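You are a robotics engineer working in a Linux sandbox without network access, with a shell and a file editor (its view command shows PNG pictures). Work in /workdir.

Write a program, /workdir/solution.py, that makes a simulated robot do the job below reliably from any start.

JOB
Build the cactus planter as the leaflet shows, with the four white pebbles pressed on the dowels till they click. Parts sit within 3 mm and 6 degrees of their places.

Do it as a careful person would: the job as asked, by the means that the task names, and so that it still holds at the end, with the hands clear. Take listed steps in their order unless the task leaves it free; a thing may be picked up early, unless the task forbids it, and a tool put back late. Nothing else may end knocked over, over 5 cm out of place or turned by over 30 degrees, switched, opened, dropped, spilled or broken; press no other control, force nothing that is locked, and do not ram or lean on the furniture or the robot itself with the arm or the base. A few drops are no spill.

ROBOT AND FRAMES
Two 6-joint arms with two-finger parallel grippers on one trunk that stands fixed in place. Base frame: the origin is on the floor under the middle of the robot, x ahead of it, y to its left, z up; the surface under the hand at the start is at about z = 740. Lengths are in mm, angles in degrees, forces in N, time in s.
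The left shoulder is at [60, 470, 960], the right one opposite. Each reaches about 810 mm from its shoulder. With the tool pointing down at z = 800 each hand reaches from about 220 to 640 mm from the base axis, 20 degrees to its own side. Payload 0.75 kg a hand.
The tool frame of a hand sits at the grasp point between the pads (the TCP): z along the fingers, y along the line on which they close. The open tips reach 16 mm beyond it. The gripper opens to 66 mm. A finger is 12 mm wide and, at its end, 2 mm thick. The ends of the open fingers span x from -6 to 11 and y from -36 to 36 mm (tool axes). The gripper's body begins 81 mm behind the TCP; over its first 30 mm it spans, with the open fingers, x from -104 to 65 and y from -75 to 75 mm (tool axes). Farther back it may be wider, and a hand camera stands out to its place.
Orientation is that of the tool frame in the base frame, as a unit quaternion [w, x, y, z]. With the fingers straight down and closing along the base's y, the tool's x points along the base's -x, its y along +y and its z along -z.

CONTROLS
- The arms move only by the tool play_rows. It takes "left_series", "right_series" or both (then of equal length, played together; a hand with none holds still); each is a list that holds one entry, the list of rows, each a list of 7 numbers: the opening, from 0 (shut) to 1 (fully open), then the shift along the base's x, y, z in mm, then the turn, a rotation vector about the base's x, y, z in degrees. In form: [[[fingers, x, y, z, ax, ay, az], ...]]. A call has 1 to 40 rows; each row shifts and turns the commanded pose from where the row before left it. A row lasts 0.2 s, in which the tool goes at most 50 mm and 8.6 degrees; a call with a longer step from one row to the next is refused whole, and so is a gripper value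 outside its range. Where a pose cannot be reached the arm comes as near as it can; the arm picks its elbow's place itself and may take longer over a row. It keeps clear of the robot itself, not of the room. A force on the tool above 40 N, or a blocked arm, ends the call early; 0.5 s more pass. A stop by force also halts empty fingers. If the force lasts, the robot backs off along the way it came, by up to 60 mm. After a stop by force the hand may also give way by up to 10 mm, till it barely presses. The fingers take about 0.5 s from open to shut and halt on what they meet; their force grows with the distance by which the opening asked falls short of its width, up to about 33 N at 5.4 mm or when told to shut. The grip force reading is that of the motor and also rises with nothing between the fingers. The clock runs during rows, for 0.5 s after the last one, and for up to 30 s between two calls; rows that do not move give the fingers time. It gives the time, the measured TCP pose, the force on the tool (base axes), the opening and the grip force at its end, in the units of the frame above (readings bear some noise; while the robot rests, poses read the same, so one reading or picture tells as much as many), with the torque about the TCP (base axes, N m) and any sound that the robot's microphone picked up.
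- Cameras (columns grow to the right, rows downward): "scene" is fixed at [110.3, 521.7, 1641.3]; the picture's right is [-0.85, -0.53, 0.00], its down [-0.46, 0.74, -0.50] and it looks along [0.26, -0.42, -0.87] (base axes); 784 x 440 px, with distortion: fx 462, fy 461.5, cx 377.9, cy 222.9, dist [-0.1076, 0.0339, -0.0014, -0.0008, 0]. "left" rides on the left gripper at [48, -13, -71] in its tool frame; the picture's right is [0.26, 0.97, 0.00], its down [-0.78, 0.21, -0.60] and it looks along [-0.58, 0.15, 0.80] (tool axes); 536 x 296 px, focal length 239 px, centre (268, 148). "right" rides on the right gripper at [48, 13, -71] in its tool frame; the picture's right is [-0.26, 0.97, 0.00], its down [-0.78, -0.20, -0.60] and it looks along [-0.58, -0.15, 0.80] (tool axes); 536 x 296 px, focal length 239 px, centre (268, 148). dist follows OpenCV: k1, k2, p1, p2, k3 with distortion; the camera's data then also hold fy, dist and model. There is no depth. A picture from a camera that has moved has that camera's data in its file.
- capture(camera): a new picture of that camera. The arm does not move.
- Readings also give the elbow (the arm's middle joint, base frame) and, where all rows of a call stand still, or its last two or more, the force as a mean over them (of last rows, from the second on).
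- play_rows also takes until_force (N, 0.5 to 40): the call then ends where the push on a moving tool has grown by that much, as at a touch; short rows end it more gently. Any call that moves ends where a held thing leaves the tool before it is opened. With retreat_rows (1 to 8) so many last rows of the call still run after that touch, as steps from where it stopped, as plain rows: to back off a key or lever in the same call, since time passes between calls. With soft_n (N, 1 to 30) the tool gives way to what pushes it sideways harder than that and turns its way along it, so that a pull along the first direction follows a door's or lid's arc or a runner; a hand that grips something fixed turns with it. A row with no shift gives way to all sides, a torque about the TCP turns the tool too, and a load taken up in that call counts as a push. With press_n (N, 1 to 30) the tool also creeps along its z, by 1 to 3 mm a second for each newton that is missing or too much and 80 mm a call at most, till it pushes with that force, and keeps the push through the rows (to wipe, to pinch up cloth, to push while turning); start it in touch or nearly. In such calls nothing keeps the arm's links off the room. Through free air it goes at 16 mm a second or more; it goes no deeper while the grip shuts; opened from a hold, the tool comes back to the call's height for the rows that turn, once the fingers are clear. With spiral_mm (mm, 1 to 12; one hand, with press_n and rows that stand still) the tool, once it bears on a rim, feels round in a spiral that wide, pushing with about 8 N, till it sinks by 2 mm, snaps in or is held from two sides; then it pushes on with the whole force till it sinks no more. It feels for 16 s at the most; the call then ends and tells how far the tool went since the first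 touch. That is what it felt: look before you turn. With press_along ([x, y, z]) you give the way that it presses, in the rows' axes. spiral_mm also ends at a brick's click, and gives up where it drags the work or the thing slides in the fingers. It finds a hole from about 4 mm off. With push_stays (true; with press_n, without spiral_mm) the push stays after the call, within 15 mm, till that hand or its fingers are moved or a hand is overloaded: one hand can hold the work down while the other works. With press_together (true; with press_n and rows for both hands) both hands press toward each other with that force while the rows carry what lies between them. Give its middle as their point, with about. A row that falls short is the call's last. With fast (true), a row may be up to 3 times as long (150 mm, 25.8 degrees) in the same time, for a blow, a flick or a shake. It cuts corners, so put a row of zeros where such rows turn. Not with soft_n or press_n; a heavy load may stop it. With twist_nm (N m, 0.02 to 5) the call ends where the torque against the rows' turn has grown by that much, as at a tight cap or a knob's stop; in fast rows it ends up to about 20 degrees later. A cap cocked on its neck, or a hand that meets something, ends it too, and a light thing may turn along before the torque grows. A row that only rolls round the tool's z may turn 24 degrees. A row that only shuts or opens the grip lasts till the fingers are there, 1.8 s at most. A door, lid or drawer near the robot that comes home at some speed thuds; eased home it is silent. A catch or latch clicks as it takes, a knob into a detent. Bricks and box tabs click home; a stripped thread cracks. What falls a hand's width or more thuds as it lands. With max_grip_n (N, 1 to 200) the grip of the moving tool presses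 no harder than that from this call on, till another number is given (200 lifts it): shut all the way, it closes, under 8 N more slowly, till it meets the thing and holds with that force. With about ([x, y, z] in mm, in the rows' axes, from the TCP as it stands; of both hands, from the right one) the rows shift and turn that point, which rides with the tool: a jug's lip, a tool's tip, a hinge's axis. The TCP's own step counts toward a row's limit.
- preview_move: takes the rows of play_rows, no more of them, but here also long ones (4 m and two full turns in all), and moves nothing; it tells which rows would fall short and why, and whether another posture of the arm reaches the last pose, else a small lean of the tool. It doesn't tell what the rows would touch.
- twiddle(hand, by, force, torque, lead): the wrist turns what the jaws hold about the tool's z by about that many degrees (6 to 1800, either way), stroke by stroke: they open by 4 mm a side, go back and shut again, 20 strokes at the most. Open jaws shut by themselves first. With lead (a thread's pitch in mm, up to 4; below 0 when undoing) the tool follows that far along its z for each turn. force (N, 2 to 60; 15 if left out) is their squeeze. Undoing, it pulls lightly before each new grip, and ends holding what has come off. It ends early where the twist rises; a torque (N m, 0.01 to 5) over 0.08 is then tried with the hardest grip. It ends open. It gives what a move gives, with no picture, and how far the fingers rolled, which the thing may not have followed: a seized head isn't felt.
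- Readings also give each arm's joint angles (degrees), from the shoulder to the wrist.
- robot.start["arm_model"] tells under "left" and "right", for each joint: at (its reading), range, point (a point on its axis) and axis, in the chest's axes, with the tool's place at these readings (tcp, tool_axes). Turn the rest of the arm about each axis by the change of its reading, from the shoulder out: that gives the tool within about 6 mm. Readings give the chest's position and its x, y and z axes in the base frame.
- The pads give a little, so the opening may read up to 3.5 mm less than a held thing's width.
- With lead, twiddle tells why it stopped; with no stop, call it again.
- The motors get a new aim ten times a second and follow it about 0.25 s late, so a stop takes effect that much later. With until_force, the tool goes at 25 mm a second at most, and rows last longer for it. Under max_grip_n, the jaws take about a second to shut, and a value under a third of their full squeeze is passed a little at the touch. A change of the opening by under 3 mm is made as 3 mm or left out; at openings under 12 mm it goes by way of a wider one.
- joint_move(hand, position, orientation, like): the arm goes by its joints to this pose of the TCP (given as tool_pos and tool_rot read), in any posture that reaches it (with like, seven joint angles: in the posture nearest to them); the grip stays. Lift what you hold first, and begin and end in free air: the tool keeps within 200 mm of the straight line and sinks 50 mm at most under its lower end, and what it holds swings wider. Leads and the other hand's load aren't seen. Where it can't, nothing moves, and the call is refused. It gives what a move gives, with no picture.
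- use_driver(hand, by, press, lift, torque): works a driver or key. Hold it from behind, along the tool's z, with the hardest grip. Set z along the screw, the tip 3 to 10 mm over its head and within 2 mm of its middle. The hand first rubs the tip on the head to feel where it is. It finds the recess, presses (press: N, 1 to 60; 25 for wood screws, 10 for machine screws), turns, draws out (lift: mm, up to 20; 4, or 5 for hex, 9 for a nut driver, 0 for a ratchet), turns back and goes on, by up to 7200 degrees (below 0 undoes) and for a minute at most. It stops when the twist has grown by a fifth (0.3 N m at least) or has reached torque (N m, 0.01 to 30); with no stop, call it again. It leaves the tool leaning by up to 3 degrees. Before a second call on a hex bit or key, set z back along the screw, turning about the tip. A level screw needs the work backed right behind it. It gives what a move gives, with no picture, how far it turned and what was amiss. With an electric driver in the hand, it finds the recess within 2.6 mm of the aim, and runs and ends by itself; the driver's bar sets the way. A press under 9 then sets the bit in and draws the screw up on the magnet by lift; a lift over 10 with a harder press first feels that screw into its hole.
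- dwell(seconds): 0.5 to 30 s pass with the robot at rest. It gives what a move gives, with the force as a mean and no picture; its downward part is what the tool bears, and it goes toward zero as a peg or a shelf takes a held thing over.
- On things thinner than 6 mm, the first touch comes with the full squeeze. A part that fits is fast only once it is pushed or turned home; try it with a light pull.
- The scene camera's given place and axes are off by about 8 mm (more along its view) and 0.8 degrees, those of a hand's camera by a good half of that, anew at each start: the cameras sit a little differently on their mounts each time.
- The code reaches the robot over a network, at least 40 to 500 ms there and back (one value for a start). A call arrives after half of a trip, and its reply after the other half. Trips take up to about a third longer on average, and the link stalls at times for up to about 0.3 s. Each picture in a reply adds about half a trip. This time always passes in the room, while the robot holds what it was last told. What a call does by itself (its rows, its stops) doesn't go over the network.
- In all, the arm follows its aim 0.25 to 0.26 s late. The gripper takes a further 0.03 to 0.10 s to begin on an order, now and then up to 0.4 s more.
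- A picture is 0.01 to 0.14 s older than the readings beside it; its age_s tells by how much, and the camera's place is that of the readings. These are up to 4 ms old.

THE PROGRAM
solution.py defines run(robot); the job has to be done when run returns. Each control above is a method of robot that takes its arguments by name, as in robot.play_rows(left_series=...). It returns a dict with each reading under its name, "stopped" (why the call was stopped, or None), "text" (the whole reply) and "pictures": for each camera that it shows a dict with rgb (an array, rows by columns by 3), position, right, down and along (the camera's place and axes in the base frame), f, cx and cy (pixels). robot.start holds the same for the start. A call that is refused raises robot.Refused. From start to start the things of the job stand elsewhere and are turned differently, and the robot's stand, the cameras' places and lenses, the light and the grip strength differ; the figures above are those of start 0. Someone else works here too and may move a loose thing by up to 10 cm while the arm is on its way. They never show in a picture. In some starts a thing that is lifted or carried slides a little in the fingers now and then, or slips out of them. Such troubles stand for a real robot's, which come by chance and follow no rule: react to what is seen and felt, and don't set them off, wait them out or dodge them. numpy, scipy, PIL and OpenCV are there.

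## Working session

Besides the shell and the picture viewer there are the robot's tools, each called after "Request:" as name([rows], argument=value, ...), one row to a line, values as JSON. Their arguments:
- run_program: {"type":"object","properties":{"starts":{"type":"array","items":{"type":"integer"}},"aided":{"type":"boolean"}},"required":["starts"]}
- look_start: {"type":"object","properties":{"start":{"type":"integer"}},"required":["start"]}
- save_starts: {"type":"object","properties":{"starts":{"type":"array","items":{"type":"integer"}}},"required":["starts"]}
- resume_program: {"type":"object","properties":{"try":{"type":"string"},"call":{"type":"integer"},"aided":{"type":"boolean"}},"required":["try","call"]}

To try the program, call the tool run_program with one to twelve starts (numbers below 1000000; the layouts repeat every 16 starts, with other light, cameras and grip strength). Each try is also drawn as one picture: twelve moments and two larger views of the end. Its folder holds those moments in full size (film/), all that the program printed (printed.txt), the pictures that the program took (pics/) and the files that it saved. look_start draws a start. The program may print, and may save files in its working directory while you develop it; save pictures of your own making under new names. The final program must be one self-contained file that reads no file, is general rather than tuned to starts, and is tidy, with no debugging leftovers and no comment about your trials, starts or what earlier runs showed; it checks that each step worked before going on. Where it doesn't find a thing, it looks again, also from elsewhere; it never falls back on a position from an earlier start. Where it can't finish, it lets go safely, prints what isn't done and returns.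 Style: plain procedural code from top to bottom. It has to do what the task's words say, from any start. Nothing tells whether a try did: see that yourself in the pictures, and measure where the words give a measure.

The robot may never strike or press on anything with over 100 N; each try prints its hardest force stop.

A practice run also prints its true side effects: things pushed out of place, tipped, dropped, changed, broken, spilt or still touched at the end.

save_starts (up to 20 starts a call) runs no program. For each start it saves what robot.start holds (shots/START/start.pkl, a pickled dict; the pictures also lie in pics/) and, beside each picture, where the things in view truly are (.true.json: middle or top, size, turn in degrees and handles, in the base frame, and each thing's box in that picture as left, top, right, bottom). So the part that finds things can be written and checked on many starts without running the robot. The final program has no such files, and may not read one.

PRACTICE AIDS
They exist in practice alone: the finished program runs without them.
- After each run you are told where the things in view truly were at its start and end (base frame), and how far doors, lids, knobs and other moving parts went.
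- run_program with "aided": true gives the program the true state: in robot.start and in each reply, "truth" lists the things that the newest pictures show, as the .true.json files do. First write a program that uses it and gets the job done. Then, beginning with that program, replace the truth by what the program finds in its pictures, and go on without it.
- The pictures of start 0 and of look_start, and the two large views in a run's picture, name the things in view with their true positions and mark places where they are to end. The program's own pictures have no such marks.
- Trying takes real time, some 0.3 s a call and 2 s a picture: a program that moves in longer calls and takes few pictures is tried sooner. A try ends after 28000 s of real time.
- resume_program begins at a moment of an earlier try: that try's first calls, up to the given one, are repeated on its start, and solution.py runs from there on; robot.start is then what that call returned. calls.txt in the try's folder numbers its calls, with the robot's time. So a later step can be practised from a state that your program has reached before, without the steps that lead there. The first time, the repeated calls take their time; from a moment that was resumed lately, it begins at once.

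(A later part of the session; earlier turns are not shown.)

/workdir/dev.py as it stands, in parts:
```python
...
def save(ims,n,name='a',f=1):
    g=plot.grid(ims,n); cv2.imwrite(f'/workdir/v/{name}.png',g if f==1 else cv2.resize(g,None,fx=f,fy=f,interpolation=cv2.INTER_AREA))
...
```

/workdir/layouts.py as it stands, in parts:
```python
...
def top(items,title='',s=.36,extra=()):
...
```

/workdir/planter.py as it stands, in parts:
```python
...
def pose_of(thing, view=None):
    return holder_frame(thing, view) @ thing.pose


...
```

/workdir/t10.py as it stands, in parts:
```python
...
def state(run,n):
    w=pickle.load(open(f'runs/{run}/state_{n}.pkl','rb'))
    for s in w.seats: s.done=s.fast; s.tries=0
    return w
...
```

```bash
cd /workdir; cat src/p7*.py
```

```text
# ---------------------------------------------------------------- getting about and looking

SURVEY = DEG * np.array([
    [-10, 10, 102, 26, 97, -10], [13, 3, 94, 10, 104, 0], [15, 26, 83, -1, 100, 46], [-22, 20, 84, 44, 71, 105],
    [-12, 8, 87, 36, 66, 134], [30, 35, 43, 31, 109, 47], [44, 33, 54, 35, 84, 59], [43, 45, 54, 33, 48, 38],
    [67, 20, 64, 1, 96, 48], [66, 28, 82, -39, 78, -116], [34, 34, 72, -34, 60, -140], [55, 35, 58, -28, 63, -111],
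    [37, 49, 30, -10, 82, -149], [-8, 22, 75, -8, 86, -111]])


def raised(pose, height):
    return shift(z=height) @ pose


def hand_points(arm):
    """Points on the hand and on what it holds, in the tool frame; empty fingers may be at any opening."""
    if not arm.held:
        return np.vstack([BODY_POINTS] + [finger_points(opening) for opening in (10, 38, FULL_OPENING)])
    return np.vstack([BODY_POINTS, finger_points(arm.opening)]
                     + [apply(arm.held.pose, piece.points[::3]) for piece in SHAPES[arm.held.kind]])


def room_under(world, arm, tools):
    """For each tool pose, how far the hand and its load are above everything near."""
    return headroom(widened(height_map(world, [arm.held]), 4), tools, hand_points(arm))


def route(world, arm, joints):
    """Joint waypoints to there that keep the hand and its load over everything: up, across and down."""
    heights, points = widened(height_map(world, [arm.held]), 4), hand_points(arm)
    start, end = tool_at(arm.true, np.array([arm.joints, joints]))
    rises = np.maximum(14 - headroom(heights, np.array([start, end]), points), 0)
    for extra in range(0, 200, 15):
        level = min(start[2, 3] + rises[0], end[2, 3] + rises[1]) + extra
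        up, down = (raised(tool, max(rise, level - tool[2, 3])) for tool, rise in zip((start, end), rises))
        first, last = line(arm, start, up), line(arm, end, down)
        across = tool_at(arm.true, densely([first[-1], last[-1]], 50))
        if (headroom(heights, across, points) > 12).all():
            break
    return [*first, *last[::-1], joints]


def travel(world, arm, joints):
    for other in world.arms.values():
        if other is not arm and length(other.joints - PARKED) > 10 * DEG:
            glide(world, other, route(world, other, PARKED))
    glide(world, arm, route(world, arm, joints), pace=28.0 if arm.held else 36.0)


def travel_to(world, arm, tool):
    travel(world, arm, np.clip(joints_for(arm.true, tool), JOINT_LOW, JOINT_HIGH))


def wake(world):
    """Gives both arms a known aim, and reads where on the hands the cameras are said to sit."""
    for arm in world.arms.values():
        anchor(world, arm, arm.joints - np.array([0, 5, 0, 0, 0, 0]) * DEG)
    note(world, world.robot.dwell(seconds=4))
    for hand, arm in world.arms.items():
        camera = stated_camera(world.robot.capture(camera=hand)["pictures"][hand])
        arm.stated.mount[:3, 3] = arm.true.mount[:3, 3] = apply(inverse(tool_at(arm.stated, arm.joints)), camera[:3, 3])
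        say("mount", hand, arm.stated.mount[:3, 3] - stated_build(hand).mount[:3, 3]) #dev


def snap(world, arm):
    view = new_view(arm, listen(world, world.robot.capture(camera=arm.hand))["pictures"][arm.hand])
    arm.joints = view.joints
    return view


def look(world, arm):
    view = snap(world, arm)
    mask_fingers(view)
    paint(view)
    return view


BASE_DOUBT = doubts(3, 0.2, 0.05, 1.5)
PLAY = [doubts(0.5, 0.2, 0.1, 0.3)] * 3 + [doubts(0.4, 0.8, 0.5, 4), doubts(1.5, 0.3, 0.1, 1), doubts(0.7, 0.4, 0.7, 2)]


def refit(world, views, doubted, slack):
    """Fits things, each with its doubt, that may have shifted by slack mm; returns the share of their outline that was found."""
    for thing, doubt in doubted:
        loosen(world, thing, doubt)
    things, saved, fits = [thing for thing, _ in doubted], snapshot(world), []
    before = [thing.pose for thing in things] #dev
    for reach in (slack, 0):
        restore(world, saved)
        adjust(world, views, things, reaches_for(views, things[0], reach))
        fits.append((support(world, views, things)[1], snapshot(world)))
    share, best = max(fits, key=lambda fit: fit[0])
    restore(world, best)
    for b, t in zip(before, things): say("  fit", world.robot and world.robot.n, t.kind, list(support(world, views, [t])), step_of(inverse(b) @ t.pose) / ([DEG] * 3 + [1] * 3), [f[0] for f in fits]) if t is things[0] or t.kind == "bed" else 0 #dev
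    return share


def refit_planter(world, views, slack):
    """Fits the base with all that sits on it; the seats of the cacti go with the bed."""
    seats = [seat for seat in world.seats if seat.thing and seat.thing.holder is world.base]
    for seat in seats:
        if seat.kind != "bed":
            seat.thing.pose = flat_pose(*seat.pose[:3, 3], yaw_of(seat.thing.pose if seat.kind in STONES else seat.pose))
    share = refit(world, views, [(world.base, BASE_DOUBT)] + [(seat.thing, PLAY[seat.stage]) for seat in seats], slack)
    for bed in [seat.thing for seat in seats if seat.kind == "bed"]:
        for seat, place in zip(world.seats[-3:], (-1, 0, 1)):
            seat.pose[:2, 3] = apply(bed.pose, [place * HOLE_PITCH, 0, 0])[:2]
    return share


def vantage(world, arm, turns, point, column=0.0, turn_costs=0.0):
    """The best tool pose, turned in one of these ways, whose camera shows the point in this column above the fingers.

    Its cost is returned too."""
    turns = turns.reshape(-1, 1, 4, 4)
    rays = (turns @ arm.true.mount)[..., :3, :3] @ [column, -0.3, 1]
    distances = np.arange(130, 260, 20)
    tools = np.repeat(turns, len(distances), 1)
    tools[..., :3, 3] = point - rays * distances[:, None] - turns[..., :3, :3] @ arm.true.mount[:3, 3]
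    costs = (np.reshape(turn_costs, (-1, 1)) + (distances - 130) / 40).ravel()
    tools = tools.reshape(-1, 4, 4)
    room = room_under(world, arm, tools)
    tools[:, 2, 3] += np.maximum(16 - room, 0)
    costs = costs + 20 * ramp(room, 16, -50) + np.minimum(strain(arm, tools), 12)
    return tools[costs.argmin()], costs.min()


def look_around(world, point, axis=UP):
    """Close views of the point from three sides, none square to the axis, by the arm that is better placed for them."""
    tilts = np.array([[a, b] for a in (-30, -15, 0, 15, 30) for b in (-25, 0, 25)]) * DEG
    plans = []
    for arm in world.arms.values():
        out, stops = point - arm.true.shoulder[:3, 3], []
        for spin in (-80, 0, 80):
            turns = turn(2, np.arctan2(out[1], out[0]) + spin * DEG) @ turn(1, tilts[:, 0]) @ turn(0, tilts[:, 1]) @ TOOL_DOWN
            facing = abs((turns @ arm.true.mount)[:, :3, :3] @ [0, -0.29, 0.96] @ axis)
            stops.append(vantage(world, arm, turns, point, 0, 4 * (tilts**2).sum(1) + 5 * ramp(facing, 0.6, 0.2)))
        plans.append((sum(cost for _, cost in stops) + 2 * (length(arm.joints - PARKED) < 10 * DEG), arm, stops))
    _, arm, stops = min(plans, key=lambda plan: plan[0])
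    arm.order = FULL_OPENING
    views = []
    for tool, _ in sorted(stops, key=lambda stop: joints_for(arm.true, stop[0])[5] * np.sign(-arm.joints[5])):
        travel_to(world, arm, tool)
        views.append(look(world, arm))
    return views


def around(point, reach):
    return point[0] - reach, point[0] + reach, point[1] - reach, point[1] + reach


def find_base(world, views, region):
    """Finds the base anew, with all that is on it; its ends keep their names."""
    base, before = world.base, world.base.pose
    for point, yaw in candidates(world, views, "base", region, 3):
        if recognise(world, views, base, point, yaw + np.pi * (np.cos(yaw - yaw_of(before)) < 0)) > FOUND:
            adjust(world, views, [base] + riders(world, base), [3, 2])
            return
    base.pose = before
    raise Trouble("the base is not to be seen")


def study(world, thing):
    """Looks from nearby how a loose part lies, or where it has gone; returns the part as it is now known."""
    for _ in range(2):
        point = thing.pose[:3, 3]
        views = look_around(world, point, thing.pose[:3, 2] if thing.kind == "pebble" else UP)
        if recognise(world, views, thing, point, yaw_of(thing.pose)) > FOUND and not overlaps(world, thing):
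            if length(thing.pose[:2, 3] - point[:2]) < 20:
                return thing
            continue
        forget(world, thing)
        lacking = missing(world, thing.kind)
        discover(world, views, thing.kind, around(point, 130))
        if missing(world, thing.kind) == lacking:
            break
        thing = world.things[-1]
    raise Trouble(f"the {thing.kind} is not where it was")


def confirm(world, seat, views):
    """Whether these views, or else closer ones, show the seat's part in it; if not, the seat is empty again."""
    point = pose_of(seat.thing)[:3, 3]
    seen, share = support(world, nearest_views(views, point, 8), [seat.thing])
    say("  there", seat.kind, seen, share) #dev
    if seen < 60 or share < 0.55:
        views = look_around(world, point)
        if refit_planter(world, views, 4) < 0.4:
            raise Trouble("the planter is not where it was")
        trials = [(seat.thing.pose @ move, doubts(1, 0.5, 0.3, 15)) for move in lookalikes(seat.kind)]
        if trials:
            seat.thing.pose = best_fit(world, views, [seat.thing], trials, 2).pose
        seen, share = support(world, views, [seat.thing])
        say("  there? close", seat.kind, seen, share) #dev
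    if seen > 60 and share < 0.45:
        forget(world, seat.thing)
        seat.thing = None
    return seat.thing is not None


def survey(world):
    """Looks the whole table over, from other places each time, and brings what is known of it up to date."""
    views = []
    for arm in world.arms.values():
        for joints in SURVEY:
            glide(world, arm, [joints + world.dice.uniform(-6, 6, 6) * [1, 0, 0, 1, 0, 2] * DEG * (world.surveys > 0)])
            views.append(snap(world, arm))
        glide(world, arm, [PARKED])
    world.surveys += 1
    if world.base is None:
        calibrate(world, views)
    else:
        for view in views:
            mask_fingers(view)
            paint(view)
        if refit_planter(world, nearest_views(views, world.base.pose[:3, 3], 10), 8) < 0.55:
            find_base(world, views, WHOLE_TABLE)
    filled = [seat for seat in world.seats if seat.thing]
    for seat in filled:
        if seat.stage == filled[-1].stage or seat.kind == "pebble":
            confirm(world, seat, views)
    for thing in loose_parts(world):
        forget(world, thing)
    for kind in KIT:
        if kind == "pebble":
            map_clutter(world, views)
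        discover(world, views, kind)
    if loose_parts(world):
        adjust(world, views, loose_parts(world), [3, 2])
    say("survey", world.robot.n, "emptied", str([seat.kind for seat in filled if not seat.thing]), "missing", str([kind for kind in KIT if missing(world, kind)])) #dev
```

```bash
cd /workdir; cat src/p8*.py
```

```text
# ---------------------------------------------------------------- taking and putting

SLIP_DOUBT = np.r_[0, 6 * DEG, 0, 3, 0, 3]
ENTRY = [50.0, 37.0, 24.0, 10.0, 39.0, STEM]  # how far above their seats the parts of each stage begin to enter
TRIES = 3  # how often a seated part is pressed or checked
CLICK = 2.0  # how far a pebble is pressed to click
TIP = np.array([PAD_X, 0.0, 15.5])
SEARCH = [(0, 0), (0, 0), (1.7, 0), (-1.7, 0), (0, 1.7), (0, -1.7)]  # where to try a seat, along and across the hand


def tie(world, thing, holder, doubt):
    """Gives the thing a new holder and leaves it where it is."""
    pose = pose_of(thing)
    thing.holder = holder
    thing.pose = inverse(holder_frame(thing)) @ pose
    loosen(world, thing, doubt)


def level_out(world, thing):
    """Sets a loose thing exactly level on its ground if that is how it lies; returns the doubt that suits it."""
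    pose, kind = thing.pose, thing.kind
    if thing.holder is not None:
        return doubts(2, 0.5, 0.3, 1)
    level = flat_pose(*pose[:3, 3], yaw_of(pose)) @ turn(0, np.pi * (pose[2, 2] < 0))
    corners = apply(level, CORNERS[kind])
    highest = ground_under(world, corners[corners[:, 2] < corners[:, 2].min() + 1]).max()
    if abs(pose[2, 2]) < np.cos(12 * DEG) or kind != "base" and ground_under(world, pose[:3, 3] + 3 * circle(8)).min() < highest:
        return doubts(2.5, 1, 2, 2) if kind in STONES else doubts(4, 1, 3, 4)
    thing.pose = set_down(world, kind, level)
    return doubts(4, 0.2, 0.1, 1.5 if kind in STONES else 4)


def grip_doubt(kind):
    """How far gripping may move a thing from where it is thought to be, in the tool frame."""
    if kind in CACTI:
        return np.r_[np.array([2, 1.5, 3]) * DEG, 1, 0.5, 0.8]
    return np.r_[np.array([0.5, 0.7, 3 if kind == "pebble" else 0.7]) * DEG, 0.6, 0.5, 0.5]


def align(world, arm, tool, point, slack):
    """Brings a point of the tool frame down to its place in fine steps, and within slack of it sideways."""
    for _ in range(10):
        lack = miss(arm, tool, point)
        say("  align", lack[:3] / DEG, lack[3:]) #dev
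        if lack[5] > -1.5 and length(lack[3:5]) + 50 * abs(lack[2]) < slack:
            break
        inch(world, arm, raised(tool, max(-lack[5] - 6, 0)), point)
        slack += 0.06


def lower(world, arm, tool, point, stride, wiggles=()):
    """Lowers the tool to its pose by strides, wiggling where it catches; returns how far above it the hand has stuck."""
    lag, gap, wiggles = 0, -miss(arm, tool, point)[5], list(wiggles)
    while gap > 1:
        step = min(max(gap, 2.5), stride) * (lag < stride + 1)
        if step:
            inch(world, arm, raised(tool, gap - step), point, int(step / 3) + 1)
        elif wiggles and gap > 2.5:
            say("  wiggle", gap, miss(arm, tool, point)[3:]) #dev
            wiggle(world, arm, point, wiggles.pop(0))
        else:
            break
        before, gap = gap, -miss(arm, tool, point)[5]
        lag = max(lag + step - 1.5 * max(before - gap, 0), 0)
        say("  lower", miss(arm, tool, point)[:3] / DEG, miss(arm, tool, point)[3:], "lag", lag) #dev
    return gap


def rise(world, arm, height):
    slide(world, arm, raised(tool_of(arm), height), 9)


def withdraw(world, arm):
    """Lifts the empty hand straight up to where its fingers are free to move."""
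    rise(world, arm, max(40, 6 - room_under(world, arm, tool_of(arm)[None])[0]))


def let_go(world, arm):
    arm.held = None
    set_opening(world, arm, arm.opening + 2 * SPARE + 2)
    withdraw(world, arm)


def grip(world, thing, goals):
    """Looks at the thing and grips it in the way that suits one of the goal poses best."""
    way = best_way(world, thing, *goals)
    for _ in range(3):
        if not np.isfinite(way.cost):
            raise Trouble(f"the {thing.kind} is out of reach")
        planned, before = way, pose_of(thing)
        way.arm.order = min(way.width + 2 * SPARE, FULL_OPENING)
        point = apply(before, way.point) if thing is not world.base else before[:3, 3]
        travel_to(world, way.arm, vantage(world, way.arm, way.tool, point)[0])
        say("take", thing.kind, way.arm.hand, "cost", way.cost) #dev
        if refit(world, [look(world, way.arm)], [(thing, level_out(world, thing))], 6) < 0.4:
            raise Trouble(f"the {thing.kind} is not where it was")
        way = best_way(world, thing, *goals)
        if way.cost > planned.cost + 1 and length((pose_of(thing) - before)[:3, 3]) < 4:
            way = planned
            way.tool = pose_of(thing) @ inverse(before) @ way.tool
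        if np.isfinite(way.cost) and way.arm is planned.arm and length(step_of(inverse(planned.tool) @ way.tool)[:3]) < 20 * DEG:
            break
    else:
        raise Trouble(f"the {thing.kind} cannot be made out")
    arm, top = way.arm, apply(pose_of(thing), CORNERS[thing.kind])[:, 2].max()
    travel_to(world, arm, raised(way.tool, top - way.tool[2, 3] + TIP_Z + 15))
    before = apply(pose_of(thing), way.point)
    refit(world, [look(world, arm)], [(thing, level_out(world, thing) * [1, 1, 0.4, 0.3, 0.3, 1])], 2)
    tool = shift(*(apply(pose_of(thing), way.point) - before)) @ way.tool
    slide(world, arm, raised(tool, 6), 7)
    align(world, arm, tool, [PAD_X, 0, 8], 2.5)
    set_opening(world, arm, 0)
    say(" grip", arm.opening, "of", way.width, "tilt", np.arcsin(-tool[2, 0]) / DEG, "joints", arm.joints / DEG) #dev
    if not -max(5, 0.28 * way.width) < arm.opening - way.width < 3:
        let_go(world, arm)
        raise Trouble(f"the {thing.kind} was not gripped")
    arm.held = thing
    if thing is not world.base:
        view = look(world, arm)
        tie(world, thing, arm, grip_doubt(thing.kind))
        point, gripped = apply(thing.pose, way.point), inverse(way.hold)
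        pitch = step_of(thing.pose @ way.hold)[1]
        thing.pose = shift(point[0], 0, point[2]) @ turn(1, pitch) @ shift(*-apply(gripped, way.point)) @ gripped
        refit(world, [view], [(thing, grip_doubt(thing.kind))], 2)
        world.robot.report(world, "gripped", thing) #dev
    return way


def take(world, thing, goals):
    way = grip(world, thing, goals)
    rise(world, way.arm, 35)
    check_hold(world, way.arm, look(world, way.arm))
    return way


def check_hold(world, arm, view):
    """Follows the held thing if the picture shows that it has slid in the fingers; returns its support."""
    thing, pads = arm.held, shift(PAD_X, 0, 4)
    slips = [pads @ shift(x, 0, z) @ turn(1, pitch * DEG) @ inverse(pads)
             for pitch in (0, -10, 10, -20, 20) for x in (0, -7, 7) for z in (0, -6, 6)]
    seen, share = support(world, [view], [thing])
    for moves, gain in ((slips[:1], 0.02 + 10 / max(seen, 1)), (slips[1:], 0.18)):
        if share + gain < 0.97:
            fit = best_fit(world, [view], [thing], [(move @ thing.pose, grip_doubt(thing.kind) + SLIP_DOUBT) for move in moves], 5)
            if fit.share > share + gain:
                say("  SLID", thing.kind, len(moves), share, fit.share, step_of(fit.pose @ inverse(thing.pose))[:3] / DEG, (fit.pose - thing.pose)[:3, 3]) #dev
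                thing.pose, share = fit.pose, fit.share
                loosen(world, thing, grip_doubt(thing.kind))
    say("  hold", thing.kind, seen, share) #dev
    return share


def put_down(world, arm, goal):
    """Lays the held part down at the goal and looks how it has settled."""
    thing = arm.held
    travel_to(world, arm, raised(goal @ inverse(thing.pose), 30))
    check_hold(world, arm, look(world, arm))
    tool = goal @ inverse(thing.pose)
    slide(world, arm, raised(tool, 10), 7)
    lower(world, arm, tool, TIP, 4)
    tie(world, thing, None, BASE_DOUBT)
    let_go(world, arm)
    study(world, thing)


def set_aside(world, arm):
    """Puts the held part down wherever that is easiest."""
    thing = arm.held
    goals, costs = [], []
    for rest, rest_cost in zip(*ways_to_rest(thing)):
        poses, place_costs = free_places(world, thing, world.base.pose, rest)
        for likeness in likenesses(thing.kind)[0][::1 if thing.kind not in CACTI else 12]:
            goals.append(poses @ likeness)
            costs.append(rest_cost + place_costs)
    goals = np.concatenate(goals)
    _, _, number = best_ending(arm, height_map(world, [thing]), inverse(thing.pose)[None], np.zeros(1), arm.opening,
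                               goals, np.concatenate(costs))
    put_down(world, arm, goals[number])


def move_part(world, thing, site):
    """Moves a loose part to where, and to lie as, it can be fitted once the base is at the site."""
    say("move part", thing.kind) #dev
    way = take(world, thing, stopovers(world, thing, site))
    put_down(world, way.arm, way.goal)


# ---------------------------------------------------------------- fitting the parts

def sight_seat(world, arm, seat, tool):
    """Looks at the seat from two sides with the hand turned as it will be there."""
    reach = max(abs(CORNERS[seat.kind][:, 0]).max() - 20, 0)
    ends = apply(world.base.pose @ seat.pose, [[side * reach, 0, ENTRY[seat.stage] - 20] for side in (-1, 1)])
    pairs = [[vantage(world, arm, tool, end, column, columns[0] == columns[1]) for end, column in zip(ends, columns)]
             for columns in ((-0.5, 0.5), (0.5, -0.5), (0.5, 0.5), (-0.5, -0.5))]
    views = []
    for pose, _ in min(pairs, key=lambda pair: pair[0][1] + pair[1][1]):
        travel_to(world, arm, pose)
        views.append(look(world, arm))
    check_hold(world, arm, views[-1])
    if refit_planter(world, views, 5) < 0.4:
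        raise Trouble("the planter is not where it was")


def nearest_likeness(kind, pose, wanted):
    turns = likenesses(kind)[0]
    return turns[length((pose @ turns - wanted).reshape(-1, 16)).argmin()]


def leave_in(world, arm, seat, likeness):
    """Lets the held part go in its seat."""
    seat.thing = arm.held
    seat.thing.holder, seat.thing.pose = world.base, seat.pose @ likeness if seat.kind in STONES else seat.pose.copy()
    loosen(world, seat.thing, PLAY[seat.stage])
    let_go(world, arm)


def fit_in(world, arm, seat, goal):
    """Slides the held part into its seat and lets go; if it will not go in, it stays in the hand."""
    thing, entry, clicks = arm.held, ENTRY[seat.stage], world.clicks
    likeness = nearest_likeness(thing.kind, world.base.pose @ seat.pose, goal)
    foot = apply(inverse(likeness), [0, 0, CORNERS[thing.kind][:, 2].min()])
    rest = {"pebble": CLICK, "bed": 0}.get(thing.kind, -1)

    def tool(height, aside=(0, 0)):
        pose = raised(world.base.pose @ seat.pose @ likeness, height) @ inverse(thing.pose)
        return shift(*turn(2, yaw_of(pose))[:2, :2] @ aside) @ pose

    for attempt, aside in enumerate(SEARCH[:2 if thing.kind == "pebble" else None]):
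        ends = np.array([tool(entry), tool(0)])
        if not np.isfinite(strain(arm, ends)).all() or headroom(height_map(world, [thing]), ends, BODY_POINTS).min() < 0:
            say(" no way with this hold") #dev
            return
        if attempt in (0, 1, 4):
            sight_seat(world, arm, seat, tool(entry))
            travel_to(world, arm, tool(entry + 28))
        slide(world, arm, tool(entry + 12, aside), 6)
        if check_hold(world, arm, look(world, arm)) < 0.35:
            return
        point = apply(thing.pose, foot)
        align(world, arm, tool(entry + 5, aside), point, 0.8)
        world.robot.report(world, "aligned", thing) #dev
        gap = lower(world, arm, tool(entry - 7, aside), point, 3, (2.5, 4))
        say(" entry gap", gap, "joints", arm.joints / DEG) #dev
        if gap < 3.5:
            if thing.kind == "bed" and lower(world, arm, tool(10), point, 9, (2.5, 4)) < 3.5:
                align(world, arm, tool(3), point, 0.6)
            lower(world, arm, tool(rest, aside if thing.kind != "bed" else (0, 0)), point, 9 if entry > 20 else 4, (2.5, 4))
            check_hold(world, arm, look(world, arm))
            gap = -miss(arm, tool(rest), apply(thing.pose, foot))[5]
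            say(" seat gap", gap) #dev
            if gap < 4:
                seat.done, seat.tries = thing.kind.endswith("slat") or thing.kind == "pebble" and world.clicks > clicks, 0
                leave_in(world, arm, seat, likeness)
                views = [look(world, arm)]
                refit_planter(world, views, 3)
                world.robot.report(world, "SEATED", thing) #dev
                if not confirm(world, seat, views):
                    raise Trouble(f"a {thing.kind} did not stay in its seat")
                return
        world.robot.report(world, "FAILED", thing) #dev
        rise(world, arm, tool(entry + 25)[2, 3] - tool_of(arm)[2, 3])
        check_hold(world, arm, look(world, arm))


def straighten(world, seat):
    """Looks whether the bed or a cactus sits right; if not, grips it again and shifts or turns it in its seat."""
    thing = seat.thing
    seat.tries += 1
    if not confirm(world, seat, []):
        raise Trouble(f"the {thing.kind} has left its seat")
    likeness = turn(2, np.pi * (np.cos(yaw_of(thing.pose)) < 0))
    off = step_of(inverse(seat.pose @ likeness) @ thing.pose)
    world.robot.report(world, "CHECKED", thing) #dev
    say(" off", off[2] / DEG, off[3:]) #dev
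    seat.done = abs(off[2]) < 4.2 * DEG and length(off[3:5]) < 1.9
    if seat.done or seat.tries == TRIES:
        return
    arm = grip(world, thing, ((world.base.pose @ seat.pose @ likeness)[None], np.zeros(1))).arm
    tool, point = world.base.pose @ seat.pose @ likeness @ inverse(thing.pose), thing.pose[:3, 3]
    try:
        rise(world, arm, 8)
        slide(world, arm, raised(tool, 8), 2)
        align(world, arm, raised(tool, 3), point, 0.6)
        lower(world, arm, tool, point, 3)
    finally:
        leave_in(world, arm, seat, likeness)


def press_home(world, seat):
    """Presses a pebble down with the lower edge of the shut fingertips until it clicks."""
    def top():
        return apply(world.base.pose @ seat.pose, [0, 0, PEBBLE / 2 + CLICK])

    seat.tries += 1
    edges = TIP - np.outer(np.sign(TILTS), [4.5, 0, 0])
    holds = turn(1, TILTS) @ TOOL_DOWN @ np.array([shift(*-edge) for edge in edges])
    spins = turn(2, np.arange(24) * 15 * DEG)
    goals = shift(*top() + 6 * UP) @ spins
    plans = []
    for arm in world.arms.values():
        detours = 0.3 * length(joints_for(arm.true, goals @ TOOL_DOWN) - arm.joints)
        plans.append((*best_ending(arm, height_map(world), holds, (TILTS / (20 * DEG)) ** 2, 0, goals, detours), arm))
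    _, i, j, arm = min(plans, key=lambda plan: plan[0])
    arm.order = 0
    travel_to(world, arm, vantage(world, arm, goals[j] @ holds[i], top())[0])
    refit_planter(world, [look(world, arm)], 5)
    tool = shift(*top()) @ spins[j] @ holds[i]
    travel_to(world, arm, raised(tool, 30))
    clicks = world.clicks
    for _ in range(3):
        slide(world, arm, raised(tool, 16), 7)
        align(world, arm, raised(tool, 6), edges[i], 1.5)
        lower(world, arm, raised(tool, -8), edges[i], 3)
        start = arm.aim
        say(" touch", miss(arm, tool, edges[i])[3:], "tilt", TILTS[i] / DEG) #dev
        for _ in range(5):
            if world.clicks > clicks or arm.load > 30:
                break
            push(world, arm, edges[i], 7)
            say(" push", miss(arm, tool, edges[i])[3:], world.robot.last[arm.hand + "_ft_force"]) #dev
        play(world, arm, np.linspace(arm.aim, start, 4)[1:])
        withdraw(world, arm)
        world.robot.report(world, "PRESSED", seat.thing) #dev
        if world.clicks > clicks:
            seat.done = True
            return
    raise Trouble("a pebble did not click")
```

```bash
cd /workdir; cat layouts.py | head -60; cat dev.py; cat devlog.py; ls runs/025_start66/state_* runs/025_start69/state_* | tr '\n' ' '
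```

```text
from dev import *
COL={'slat board':(230,200,150),'cactus board':(230,200,150),'base':(40,120,220),'long slat':(40,40,40),'short slat':(40,40,220),'pebble':(160,160,160),'bed':(120,120,120),'round cactus':(80,220,150),'tall cactus':(30,120,30),'flat cactus':(150,170,20)}
def px(p,s=.36): p=np.atleast_2d(p); return np.c_[(560-p[:,1])*s,(760-p[:,0])*s].round().astype(np.int32)
def top(items,title='',s=.36,extra=()):
    im=np.full((int(560*s),int(1140*s),3),255,np.uint8)
    for y in(470,-470):
        for r,c in((596,(0,170,0)),(690,(0,0,255))): cv2.circle(im,tuple(px([60,y],s)[0].tolist()),int(r*s),c,1,cv2.LINE_AA)
    for k,p in sorted(items,key=lambda kp:kp[1][2,3]-20*('board' in kp[0])):
        for pc in SHAPES[k]:
            cv2.fillConvexPoly(im,cv2.convexHull(px(apply(p,pc.corners),s)),COL[k] if pc is SHAPES[k][0] else (0,0,0),cv2.LINE_AA)
    for k,p in extra: cv2.polylines(im,[cv2.convexHull(px(apply(p,SHAPES[k][0].corners),s))],True,(255,0,255),1,cv2.LINE_AA)
    cv2.putText(im,title,(3,14),0,.5,(0,0,0)); cv2.rectangle(im,(0,0),im.shape[1::-1],(0,0,0),2)
    return im
if __name__=='__main__':
    ims=[]
    for s in range(32,48):
        T=truth_of(devlog.load(glob.glob(f'runs/00[78]_start{s}')[0]+'/log.pkl')); ims.append(top([true_pose(t) for t in T],str(s%16)))
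    save(ims,4)
import os
os.environ['OPENBLAS_NUM_THREADS']='1'
from planter import *
import devlog, plot, pickle, glob, time, json
np.set_printoptions(precision=2,suppress=True,linewidth=200)
KIND={'planter base':'base','gravel bed':'bed','pebble finial':'pebble','round pebble cactus':'round cactus','tall pebble cactus':'tall cactus','flat pebble cactus':'flat cactus'}
def truth_of(L):
    D={}
    for n,kw,r,t in L:
        for t in r.get('truth',[]):
            if 'yaw' in t and KIND.get(t['name'],t['name']) in SHAPES: D.setdefault((t['name'],tuple(t['centre'])),t)
    return list(D.values())
def true_pose(t):
    k=KIND.get(t['name'],t['name']); C=CORNERS[k]
    z=t['foot_top_z'][0]-C[:,2].min()+2.6*(k=='base') if t['tilt']<1 else t['centre'][2]
    return k,flat_pose(*t['centre'][:2],z,t['yaw']*DEG)
def load(path):
    L=devlog.load(path+'/log.pkl'); world=new_world(SimpleNamespace(start=L[0][2])); views=[]
    for n,kw,r,t in L[1:]:
        if 'left_tool_pos' in r: note(world,r)
        for h,p in r['pictures'].items():
            if h in HANDS: views.append(new_view(world.arms[h],p))
    return world,views,truth_of(L)
def draw(world,view,things=None,z=2,reach=2,crop=None,gamma=1):
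    things=things or world.things
    im=cv2.resize((255*(view.rgb[...,::-1]/255.)**gamma).astype(np.uint8),None,fx=z,fy=z,interpolation=cv2.INTER_CUBIC)
    e=find_edges(world,view,things,reach)
    for p,n,o,t in zip(e.pixels,e.normals,e.off,e.trust):
        a=((p+.5)*z-.5)*16; b=((p+n*o+.5)*z-.5)*16
        cv2.circle(im,tuple(a.astype(int)),int(10+2*z),(0,255,0) if t>0 and abs(o)<1 else (0,0,255) if t==0 else (255,0,255),-1,cv2.LINE_AA,4)
        if t>0: cv2.line(im,tuple(a.astype(int)),tuple(b.astype(int)),(255,0,255),1,cv2.LINE_AA,4)
    if crop is not None:
        c=(pixels_of(view,camera_of(view),crop[0])*z).astype(int); w=crop[1]; im=cv2.copyMakeBorder(im,w,w,w,w,0); c=np.clip(c,0,[536*z,296*z]); im=im[c[1]:c[1]+2*w,c[0]:c[0]+2*w]
    return im
def save(ims,n,name='a',f=1):
    g=plot.grid(ims,n); cv2.imwrite(f'/workdir/v/{name}.png',g if f==1 else cv2.resize(g,None,fx=f,fy=f,interpolation=cv2.INTER_AREA))
def jac(build,q):
    L=arm_links(build,q); o=tool_at(build,q)[:3,3]
    return np.array([twists(l,o)[:,ax]*(1 if ax==1 else build.side) for l,ax in zip(L,(2,1,1,0,1,0))]).T
def fits(run):
    D=pickle.load(open(f'/workdir/runs/{run}/fits.pkl','rb')); return lambda n: pickle.loads(D[n])
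def show(step): return step/([DEG]*3+[1]*3)
import pickle, time, numpy as np
KIND={'planter base':'base','gravel bed':'bed','pebble finial':'pebble','round pebble cactus':'round cactus','tall pebble cactus':'tall cactus','flat pebble cactus':'flat cactus'}
class Log:
    """dev wrapper: records every call and reply"""
    def __init__(s, robot, G=None):
        s.robot=robot; s.start=robot.start; s.Refused=robot.Refused; s.G=G
        s.f=open('log.pkl','wb'); s.n=0; s.t0=time.time(); s.time=0; s.put('start',{},robot.start)
    def put(s,name,kw,r):
        r=dict(r); r['pictures']={c:dict(p) for c,p in r.get('pictures',{}).items()}; s.last=r; s.time=r.get('time',s.time)
        pickle.dump((name,kw,r,time.time()-s.t0),s.f); s.f.flush()
    def keep(s,world):
        world.robot=None; pickle.dump(world,open(f'state_{s.n}.pkl','wb')); world.robot=s; s.G['say']('=== state',s.n,'t',s.time)
    def report(s,world,word,thing):
        G=s.G; T=s.last.get('truth',[]); P=G['pose_of'](thing); C=G['CORNERS'][thing.kind]; c=G['apply'](P,(C.min(0)+C.max(0))/2)
        own=[t for t in T if KIND.get(t['name'],t['name'])==thing.kind]; base=[t for t in T if t['name']=='planter base']
        if base: s.base=base[0]
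        if not own or 'base' not in s.__dict__: return G['say'](' >',word,s.n,thing.kind)
        B=G['flat_pose'](*s.base['centre'][:2],748.5,s.base['yaw']*np.pi/180); W=world.base.pose
        if B[:2,0]@W[:2,0]<0: B=B@G['turn'](2,np.pi)
        mine=G['apply'](np.linalg.inv(W),c); t=min(own,key=lambda t:np.linalg.norm(G['apply'](np.linalg.inv(B),t['centre'])-mine)); true=G['apply'](np.linalg.inv(B),t['centre'])
        G['say'](' >',word,s.n,thing.kind,'true-mine',(true-mine).round(1),'z',t['centre'][2],'tilt',t['tilt'],'/%.0f'%(G['lean_of'](P)*57.3),'dyaw %.0f'%((t['yaw']-(G['yaw_of'](P)+G['yaw_of'](B)-G['yaw_of'](W))*57.3+90)%180-90),'' if base else '(old base)')
    def __getattr__(s,name):
        def call(**kw):
            s.n+=1
            r=getattr(s.robot,name)(**kw); s.put(name,kw,r); return r
        return call
def load(path):
    out=[]
    with open(path,'rb') as f:
        while True:
            try: out.append(pickle.load(f))
            except (EOFError,pickle.UnpicklingError): return out
runs/025_start66/state_1010.pkl runs/025_start66/state_1024.pkl runs/025_start66/state_1059.pkl runs/025_start66/state_1098.pkl runs/025_start66/state_1138.pkl runs/025_start66/state_1171.pkl runs/025_start66/state_1211.pkl runs/025_start66/state_1273.pkl runs/025_start66/state_159.pkl runs/025_start66/state_177.pkl runs/025_start66/state_227.pkl runs/025_start66/state_279.pkl runs/025_start66/state_321.pkl runs/025_start66/state_349.pkl runs/025_start66/state_375.pkl runs/025_start66/state_401.pkl runs/025_start66/state_426.pkl runs/025_start66/state_452.pkl runs/025_start66/state_478.pkl runs/025_start66/state_503.pkl runs/025_start66/state_527.pkl runs/025_start66/state_553.pkl runs/025_start66/state_578.pkl runs/025_start66/state_603.pkl runs/025_start66/state_629.pkl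 runs/025_start66/state_64.pkl runs/025_start66/state_655.pkl runs/025_start66/state_680.pkl runs/025_start66/state_705.pkl runs/025_start66/state_747.pkl runs/025_start66/state_781.pkl runs/025_start66/state_813.pkl runs/025_start66/state_851.pkl runs/025_start66/state_866.pkl runs/025_start66/state_904.pkl runs/025_start66/state_920.pkl runs/025_start66/state_956.pkl runs/025_start66/state_970.pkl runs/025_start69/state_1061.pkl runs/025_start69/state_1139.pkl runs/025_start69/state_1209.pkl runs/025_start69/state_1287.pkl runs/025_start69/state_175.pkl runs/025_start69/state_212.pkl runs/025_start69/state_264.pkl runs/025_start69/state_302.pkl runs/025_start69/state_327.pkl runs/025_start69/state_351.pkl runs/025_start69/state_376.pkl runs/025_start69/state_401.pkl runs/025_start69/state_425.pkl runs/025_start69/state_449.pkl runs/025_start69/state_489.pkl runs/025_start69/state_523.pkl runs/025_start69/state_553.pkl runs/025_start69/state_589.pkl runs/025_start69/state_605.pkl runs/025_start69/state_64.pkl runs/025_start69/state_659.pkl runs/025_start69/state_673.pkl runs/025_start69/state_708.pkl runs/025_start69/state_722.pkl runs/025_start69/state_757.pkl runs/025_start69/state_773.pkl runs/025_start69/state_813.pkl runs/025_start69/state_853.pkl runs/025_start69/state_956.pkl 
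```

```bash
cd /workdir; cat > t11.py <<'E'
from t10 import *
from layouts import top
ims=[]
for run,n in (('025_start66',279),('025_start66',321),('025_start66',426),('025_start66',680),('025_start69',264),('025_start69',302),('025_start69',376),('025_start69',425)):
    w=state(run,n)
    ims.append(top([(t.kind,pose_of(t)) for t in w.things],f'{run} {n}',s=.5,extra=[(s.kind,w.base.pose@s.pose) for s in w.seats if s.kind=='short slat' and not s.thing]))
save(ims,2)
E
python t11.py
```

```text
(no output)
```

View /workdir/v/a.png

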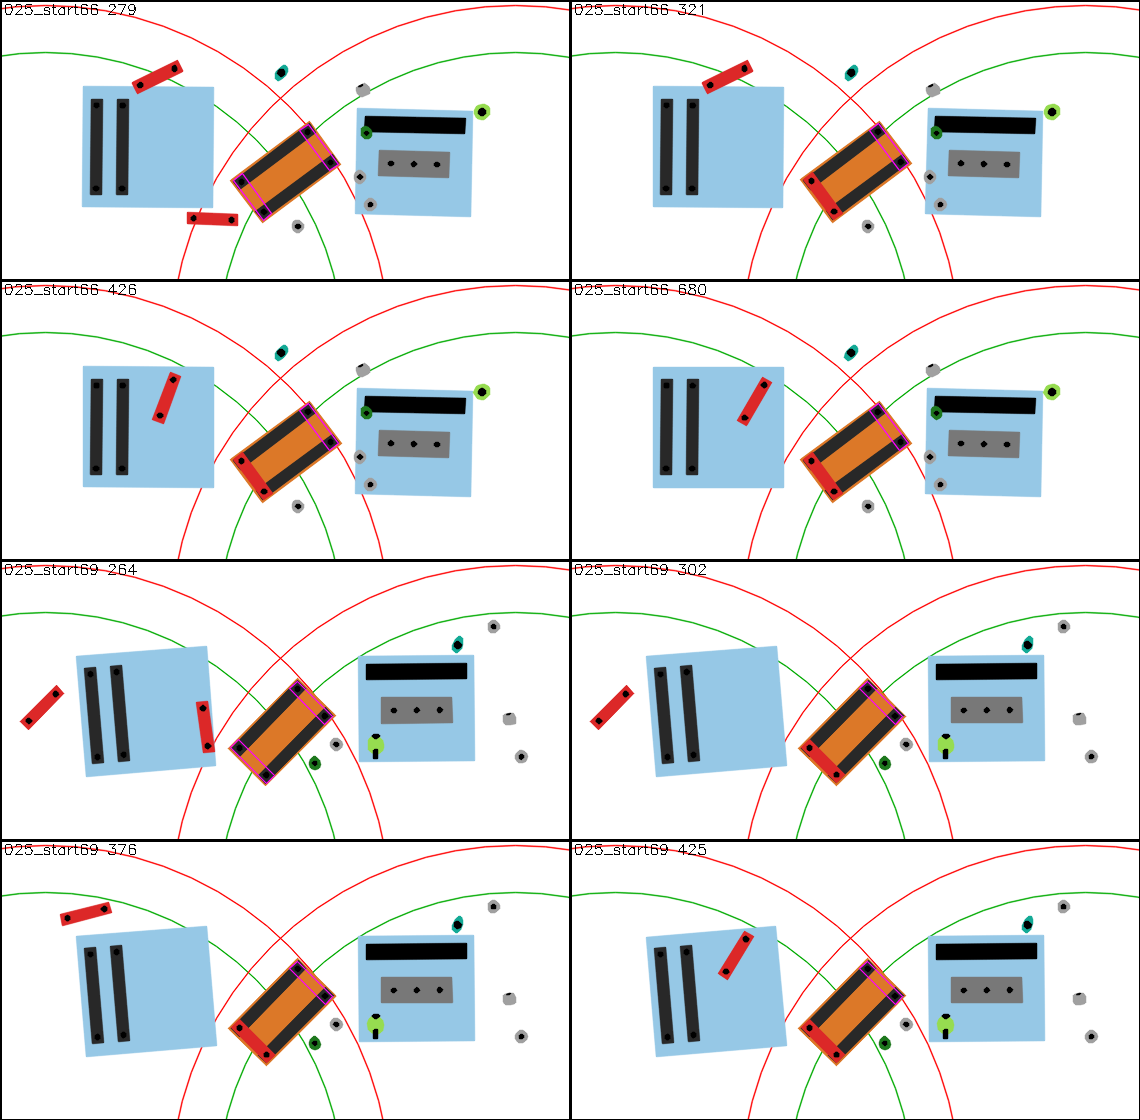

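```bash
cd /workdir; cat t.py | head -30; grep -n "CELL =\|^WHOLE_TABLE\|^def ground_under\|^def set_down\|^def height_at" -A6 src/p4*.py src/p5*.py | head -80
```

```text
from dev import *
import layouts
def saved(s):
    world=new_world(SimpleNamespace(start=devlog.load(glob.glob(f'runs/00[78]_start{s}')[0]+'/log.pkl')[0][2]))
    arms,world.things,world.spread,world.clutter=pickle.load(open(f'v/w{s}.pkl','rb')); world.base=world.things[2]; world.seats=leaflet()
    for h,a in world.arms.items(): a.joints=PARKED.copy(); a.true=arms[h].true; a.table_colour=arms[h].table_colour
    return world
if __name__=='__main__':
  ims=[]
  for s in range(32,48):
    world=saved(s); t0=time.time(); things=[(t.kind,t.pose) for t in world.things]; extra=[]; out=[]
    for k in range(3):
        sites,costs=ranked_sites(world)
        site=next((site for site in sites[costs < costs[-1] - 1][:30] if can_drag(world, site)), None)
        if site is None: break
        clear=[t for t in loose_parts(world) if in_the_way(world,t,site[None])[0]]
        out.append('stay %.1f -> reach %.1f %s'%(costs[-1],site_costs(world,site[None])[0],[t.kind for t in clear])); extra.append(('base',site)); world.base.pose=site
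    print(s%16,'%.1f s'%(time.time()-t0),'end %.1f'%costs[-1],out)
    ims.append(layouts.top(things,str(s%16),extra=extra))
  save(ims,4)
src/p5_find.py:5:CELL = 3.0
src/p5_find.py-6-FOUND = 0.5  # the share of a thing's outline that must lie on edges
src/p5_find.py:7:WHOLE_TABLE = (200, 740, -660, 660)
src/p5_find.py-8-NEAREST = 240.0  # the table does not come nearer to the robot than this
src/p5_find.py-9-BOARDS = ("slat board", "cactus board")
src/p5_find.py-10-CACTI = ("flat cactus", "round cactus", "tall cactus")
src/p5_find.py-11-STONES = (*CACTI, "pebble")
src/p5_find.py-12-KIT = {"base": 1, "bed": 1, "long slat": 4, "short slat": 2, **dict.fromkeys(CACTI, 1), "pebble": 4}
src/p5_find.py-13-# the colour map that shows a thing from above, its size there, and heights at which to look for it
--
src/p5_find.py:93:def height_at(heights, points):
src/p5_find.py-94-    """Looks points up in a map of the whole table."""
src/p5_find.py-95-    rows = np.clip(((points[..., 0] - WHOLE_TABLE[0]) / CELL + 0.5).astype(int), 0, heights.shape[0] - 1)
src/p5_find.py-96-    columns = np.clip(((points[..., 1] - WHOLE_TABLE[2]) / CELL + 0.5).astype(int), 0, heights.shape[1] - 1)
src/p5_find.py-97-    return heights[rows, columns]
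src/p5_find.py-98-
src/p5_find.py-99-
src/p5_find.py:100:def ground_under(world, points):
src/p5_find.py-101-    """The height of the table, board, base plate or seated bed under each point."""
src/p5_find.py-102-    points = np.atleast_2d(points)
src/p5_find.py-103-    ground = np.full(len(points), TABLE)
src/p5_find.py-104-    for thing in world.things:
src/p5_find.py-105-        if thing.kind in (*BOARDS, "base") or thing.kind == "bed" and thing.holder is world.base:
src/p5_find.py-106-            pose, corners = pose_of(thing), SHAPES[thing.kind][0].corners
--
src/p5_find.py:112:def set_down(world, kind, pose):
src/p5_find.py-113-    """The pose raised or lowered until the thing rests on the ground under its middle."""
src/p5_find.py-114-    if kind in BOARDS or kind == "base":
src/p5_find.py-115-        return shift(z=TABLE + (PLATE / 2 if kind == "base" else 4) - pose[2, 3]) @ pose
src/p5_find.py-116-    return shift(z=ground_under(world, pose[:3, 3])[0] - apply(pose, CORNERS[kind])[:, 2].min()) @ pose
src/p5_find.py-117-
src/p5_find.py-118-
```

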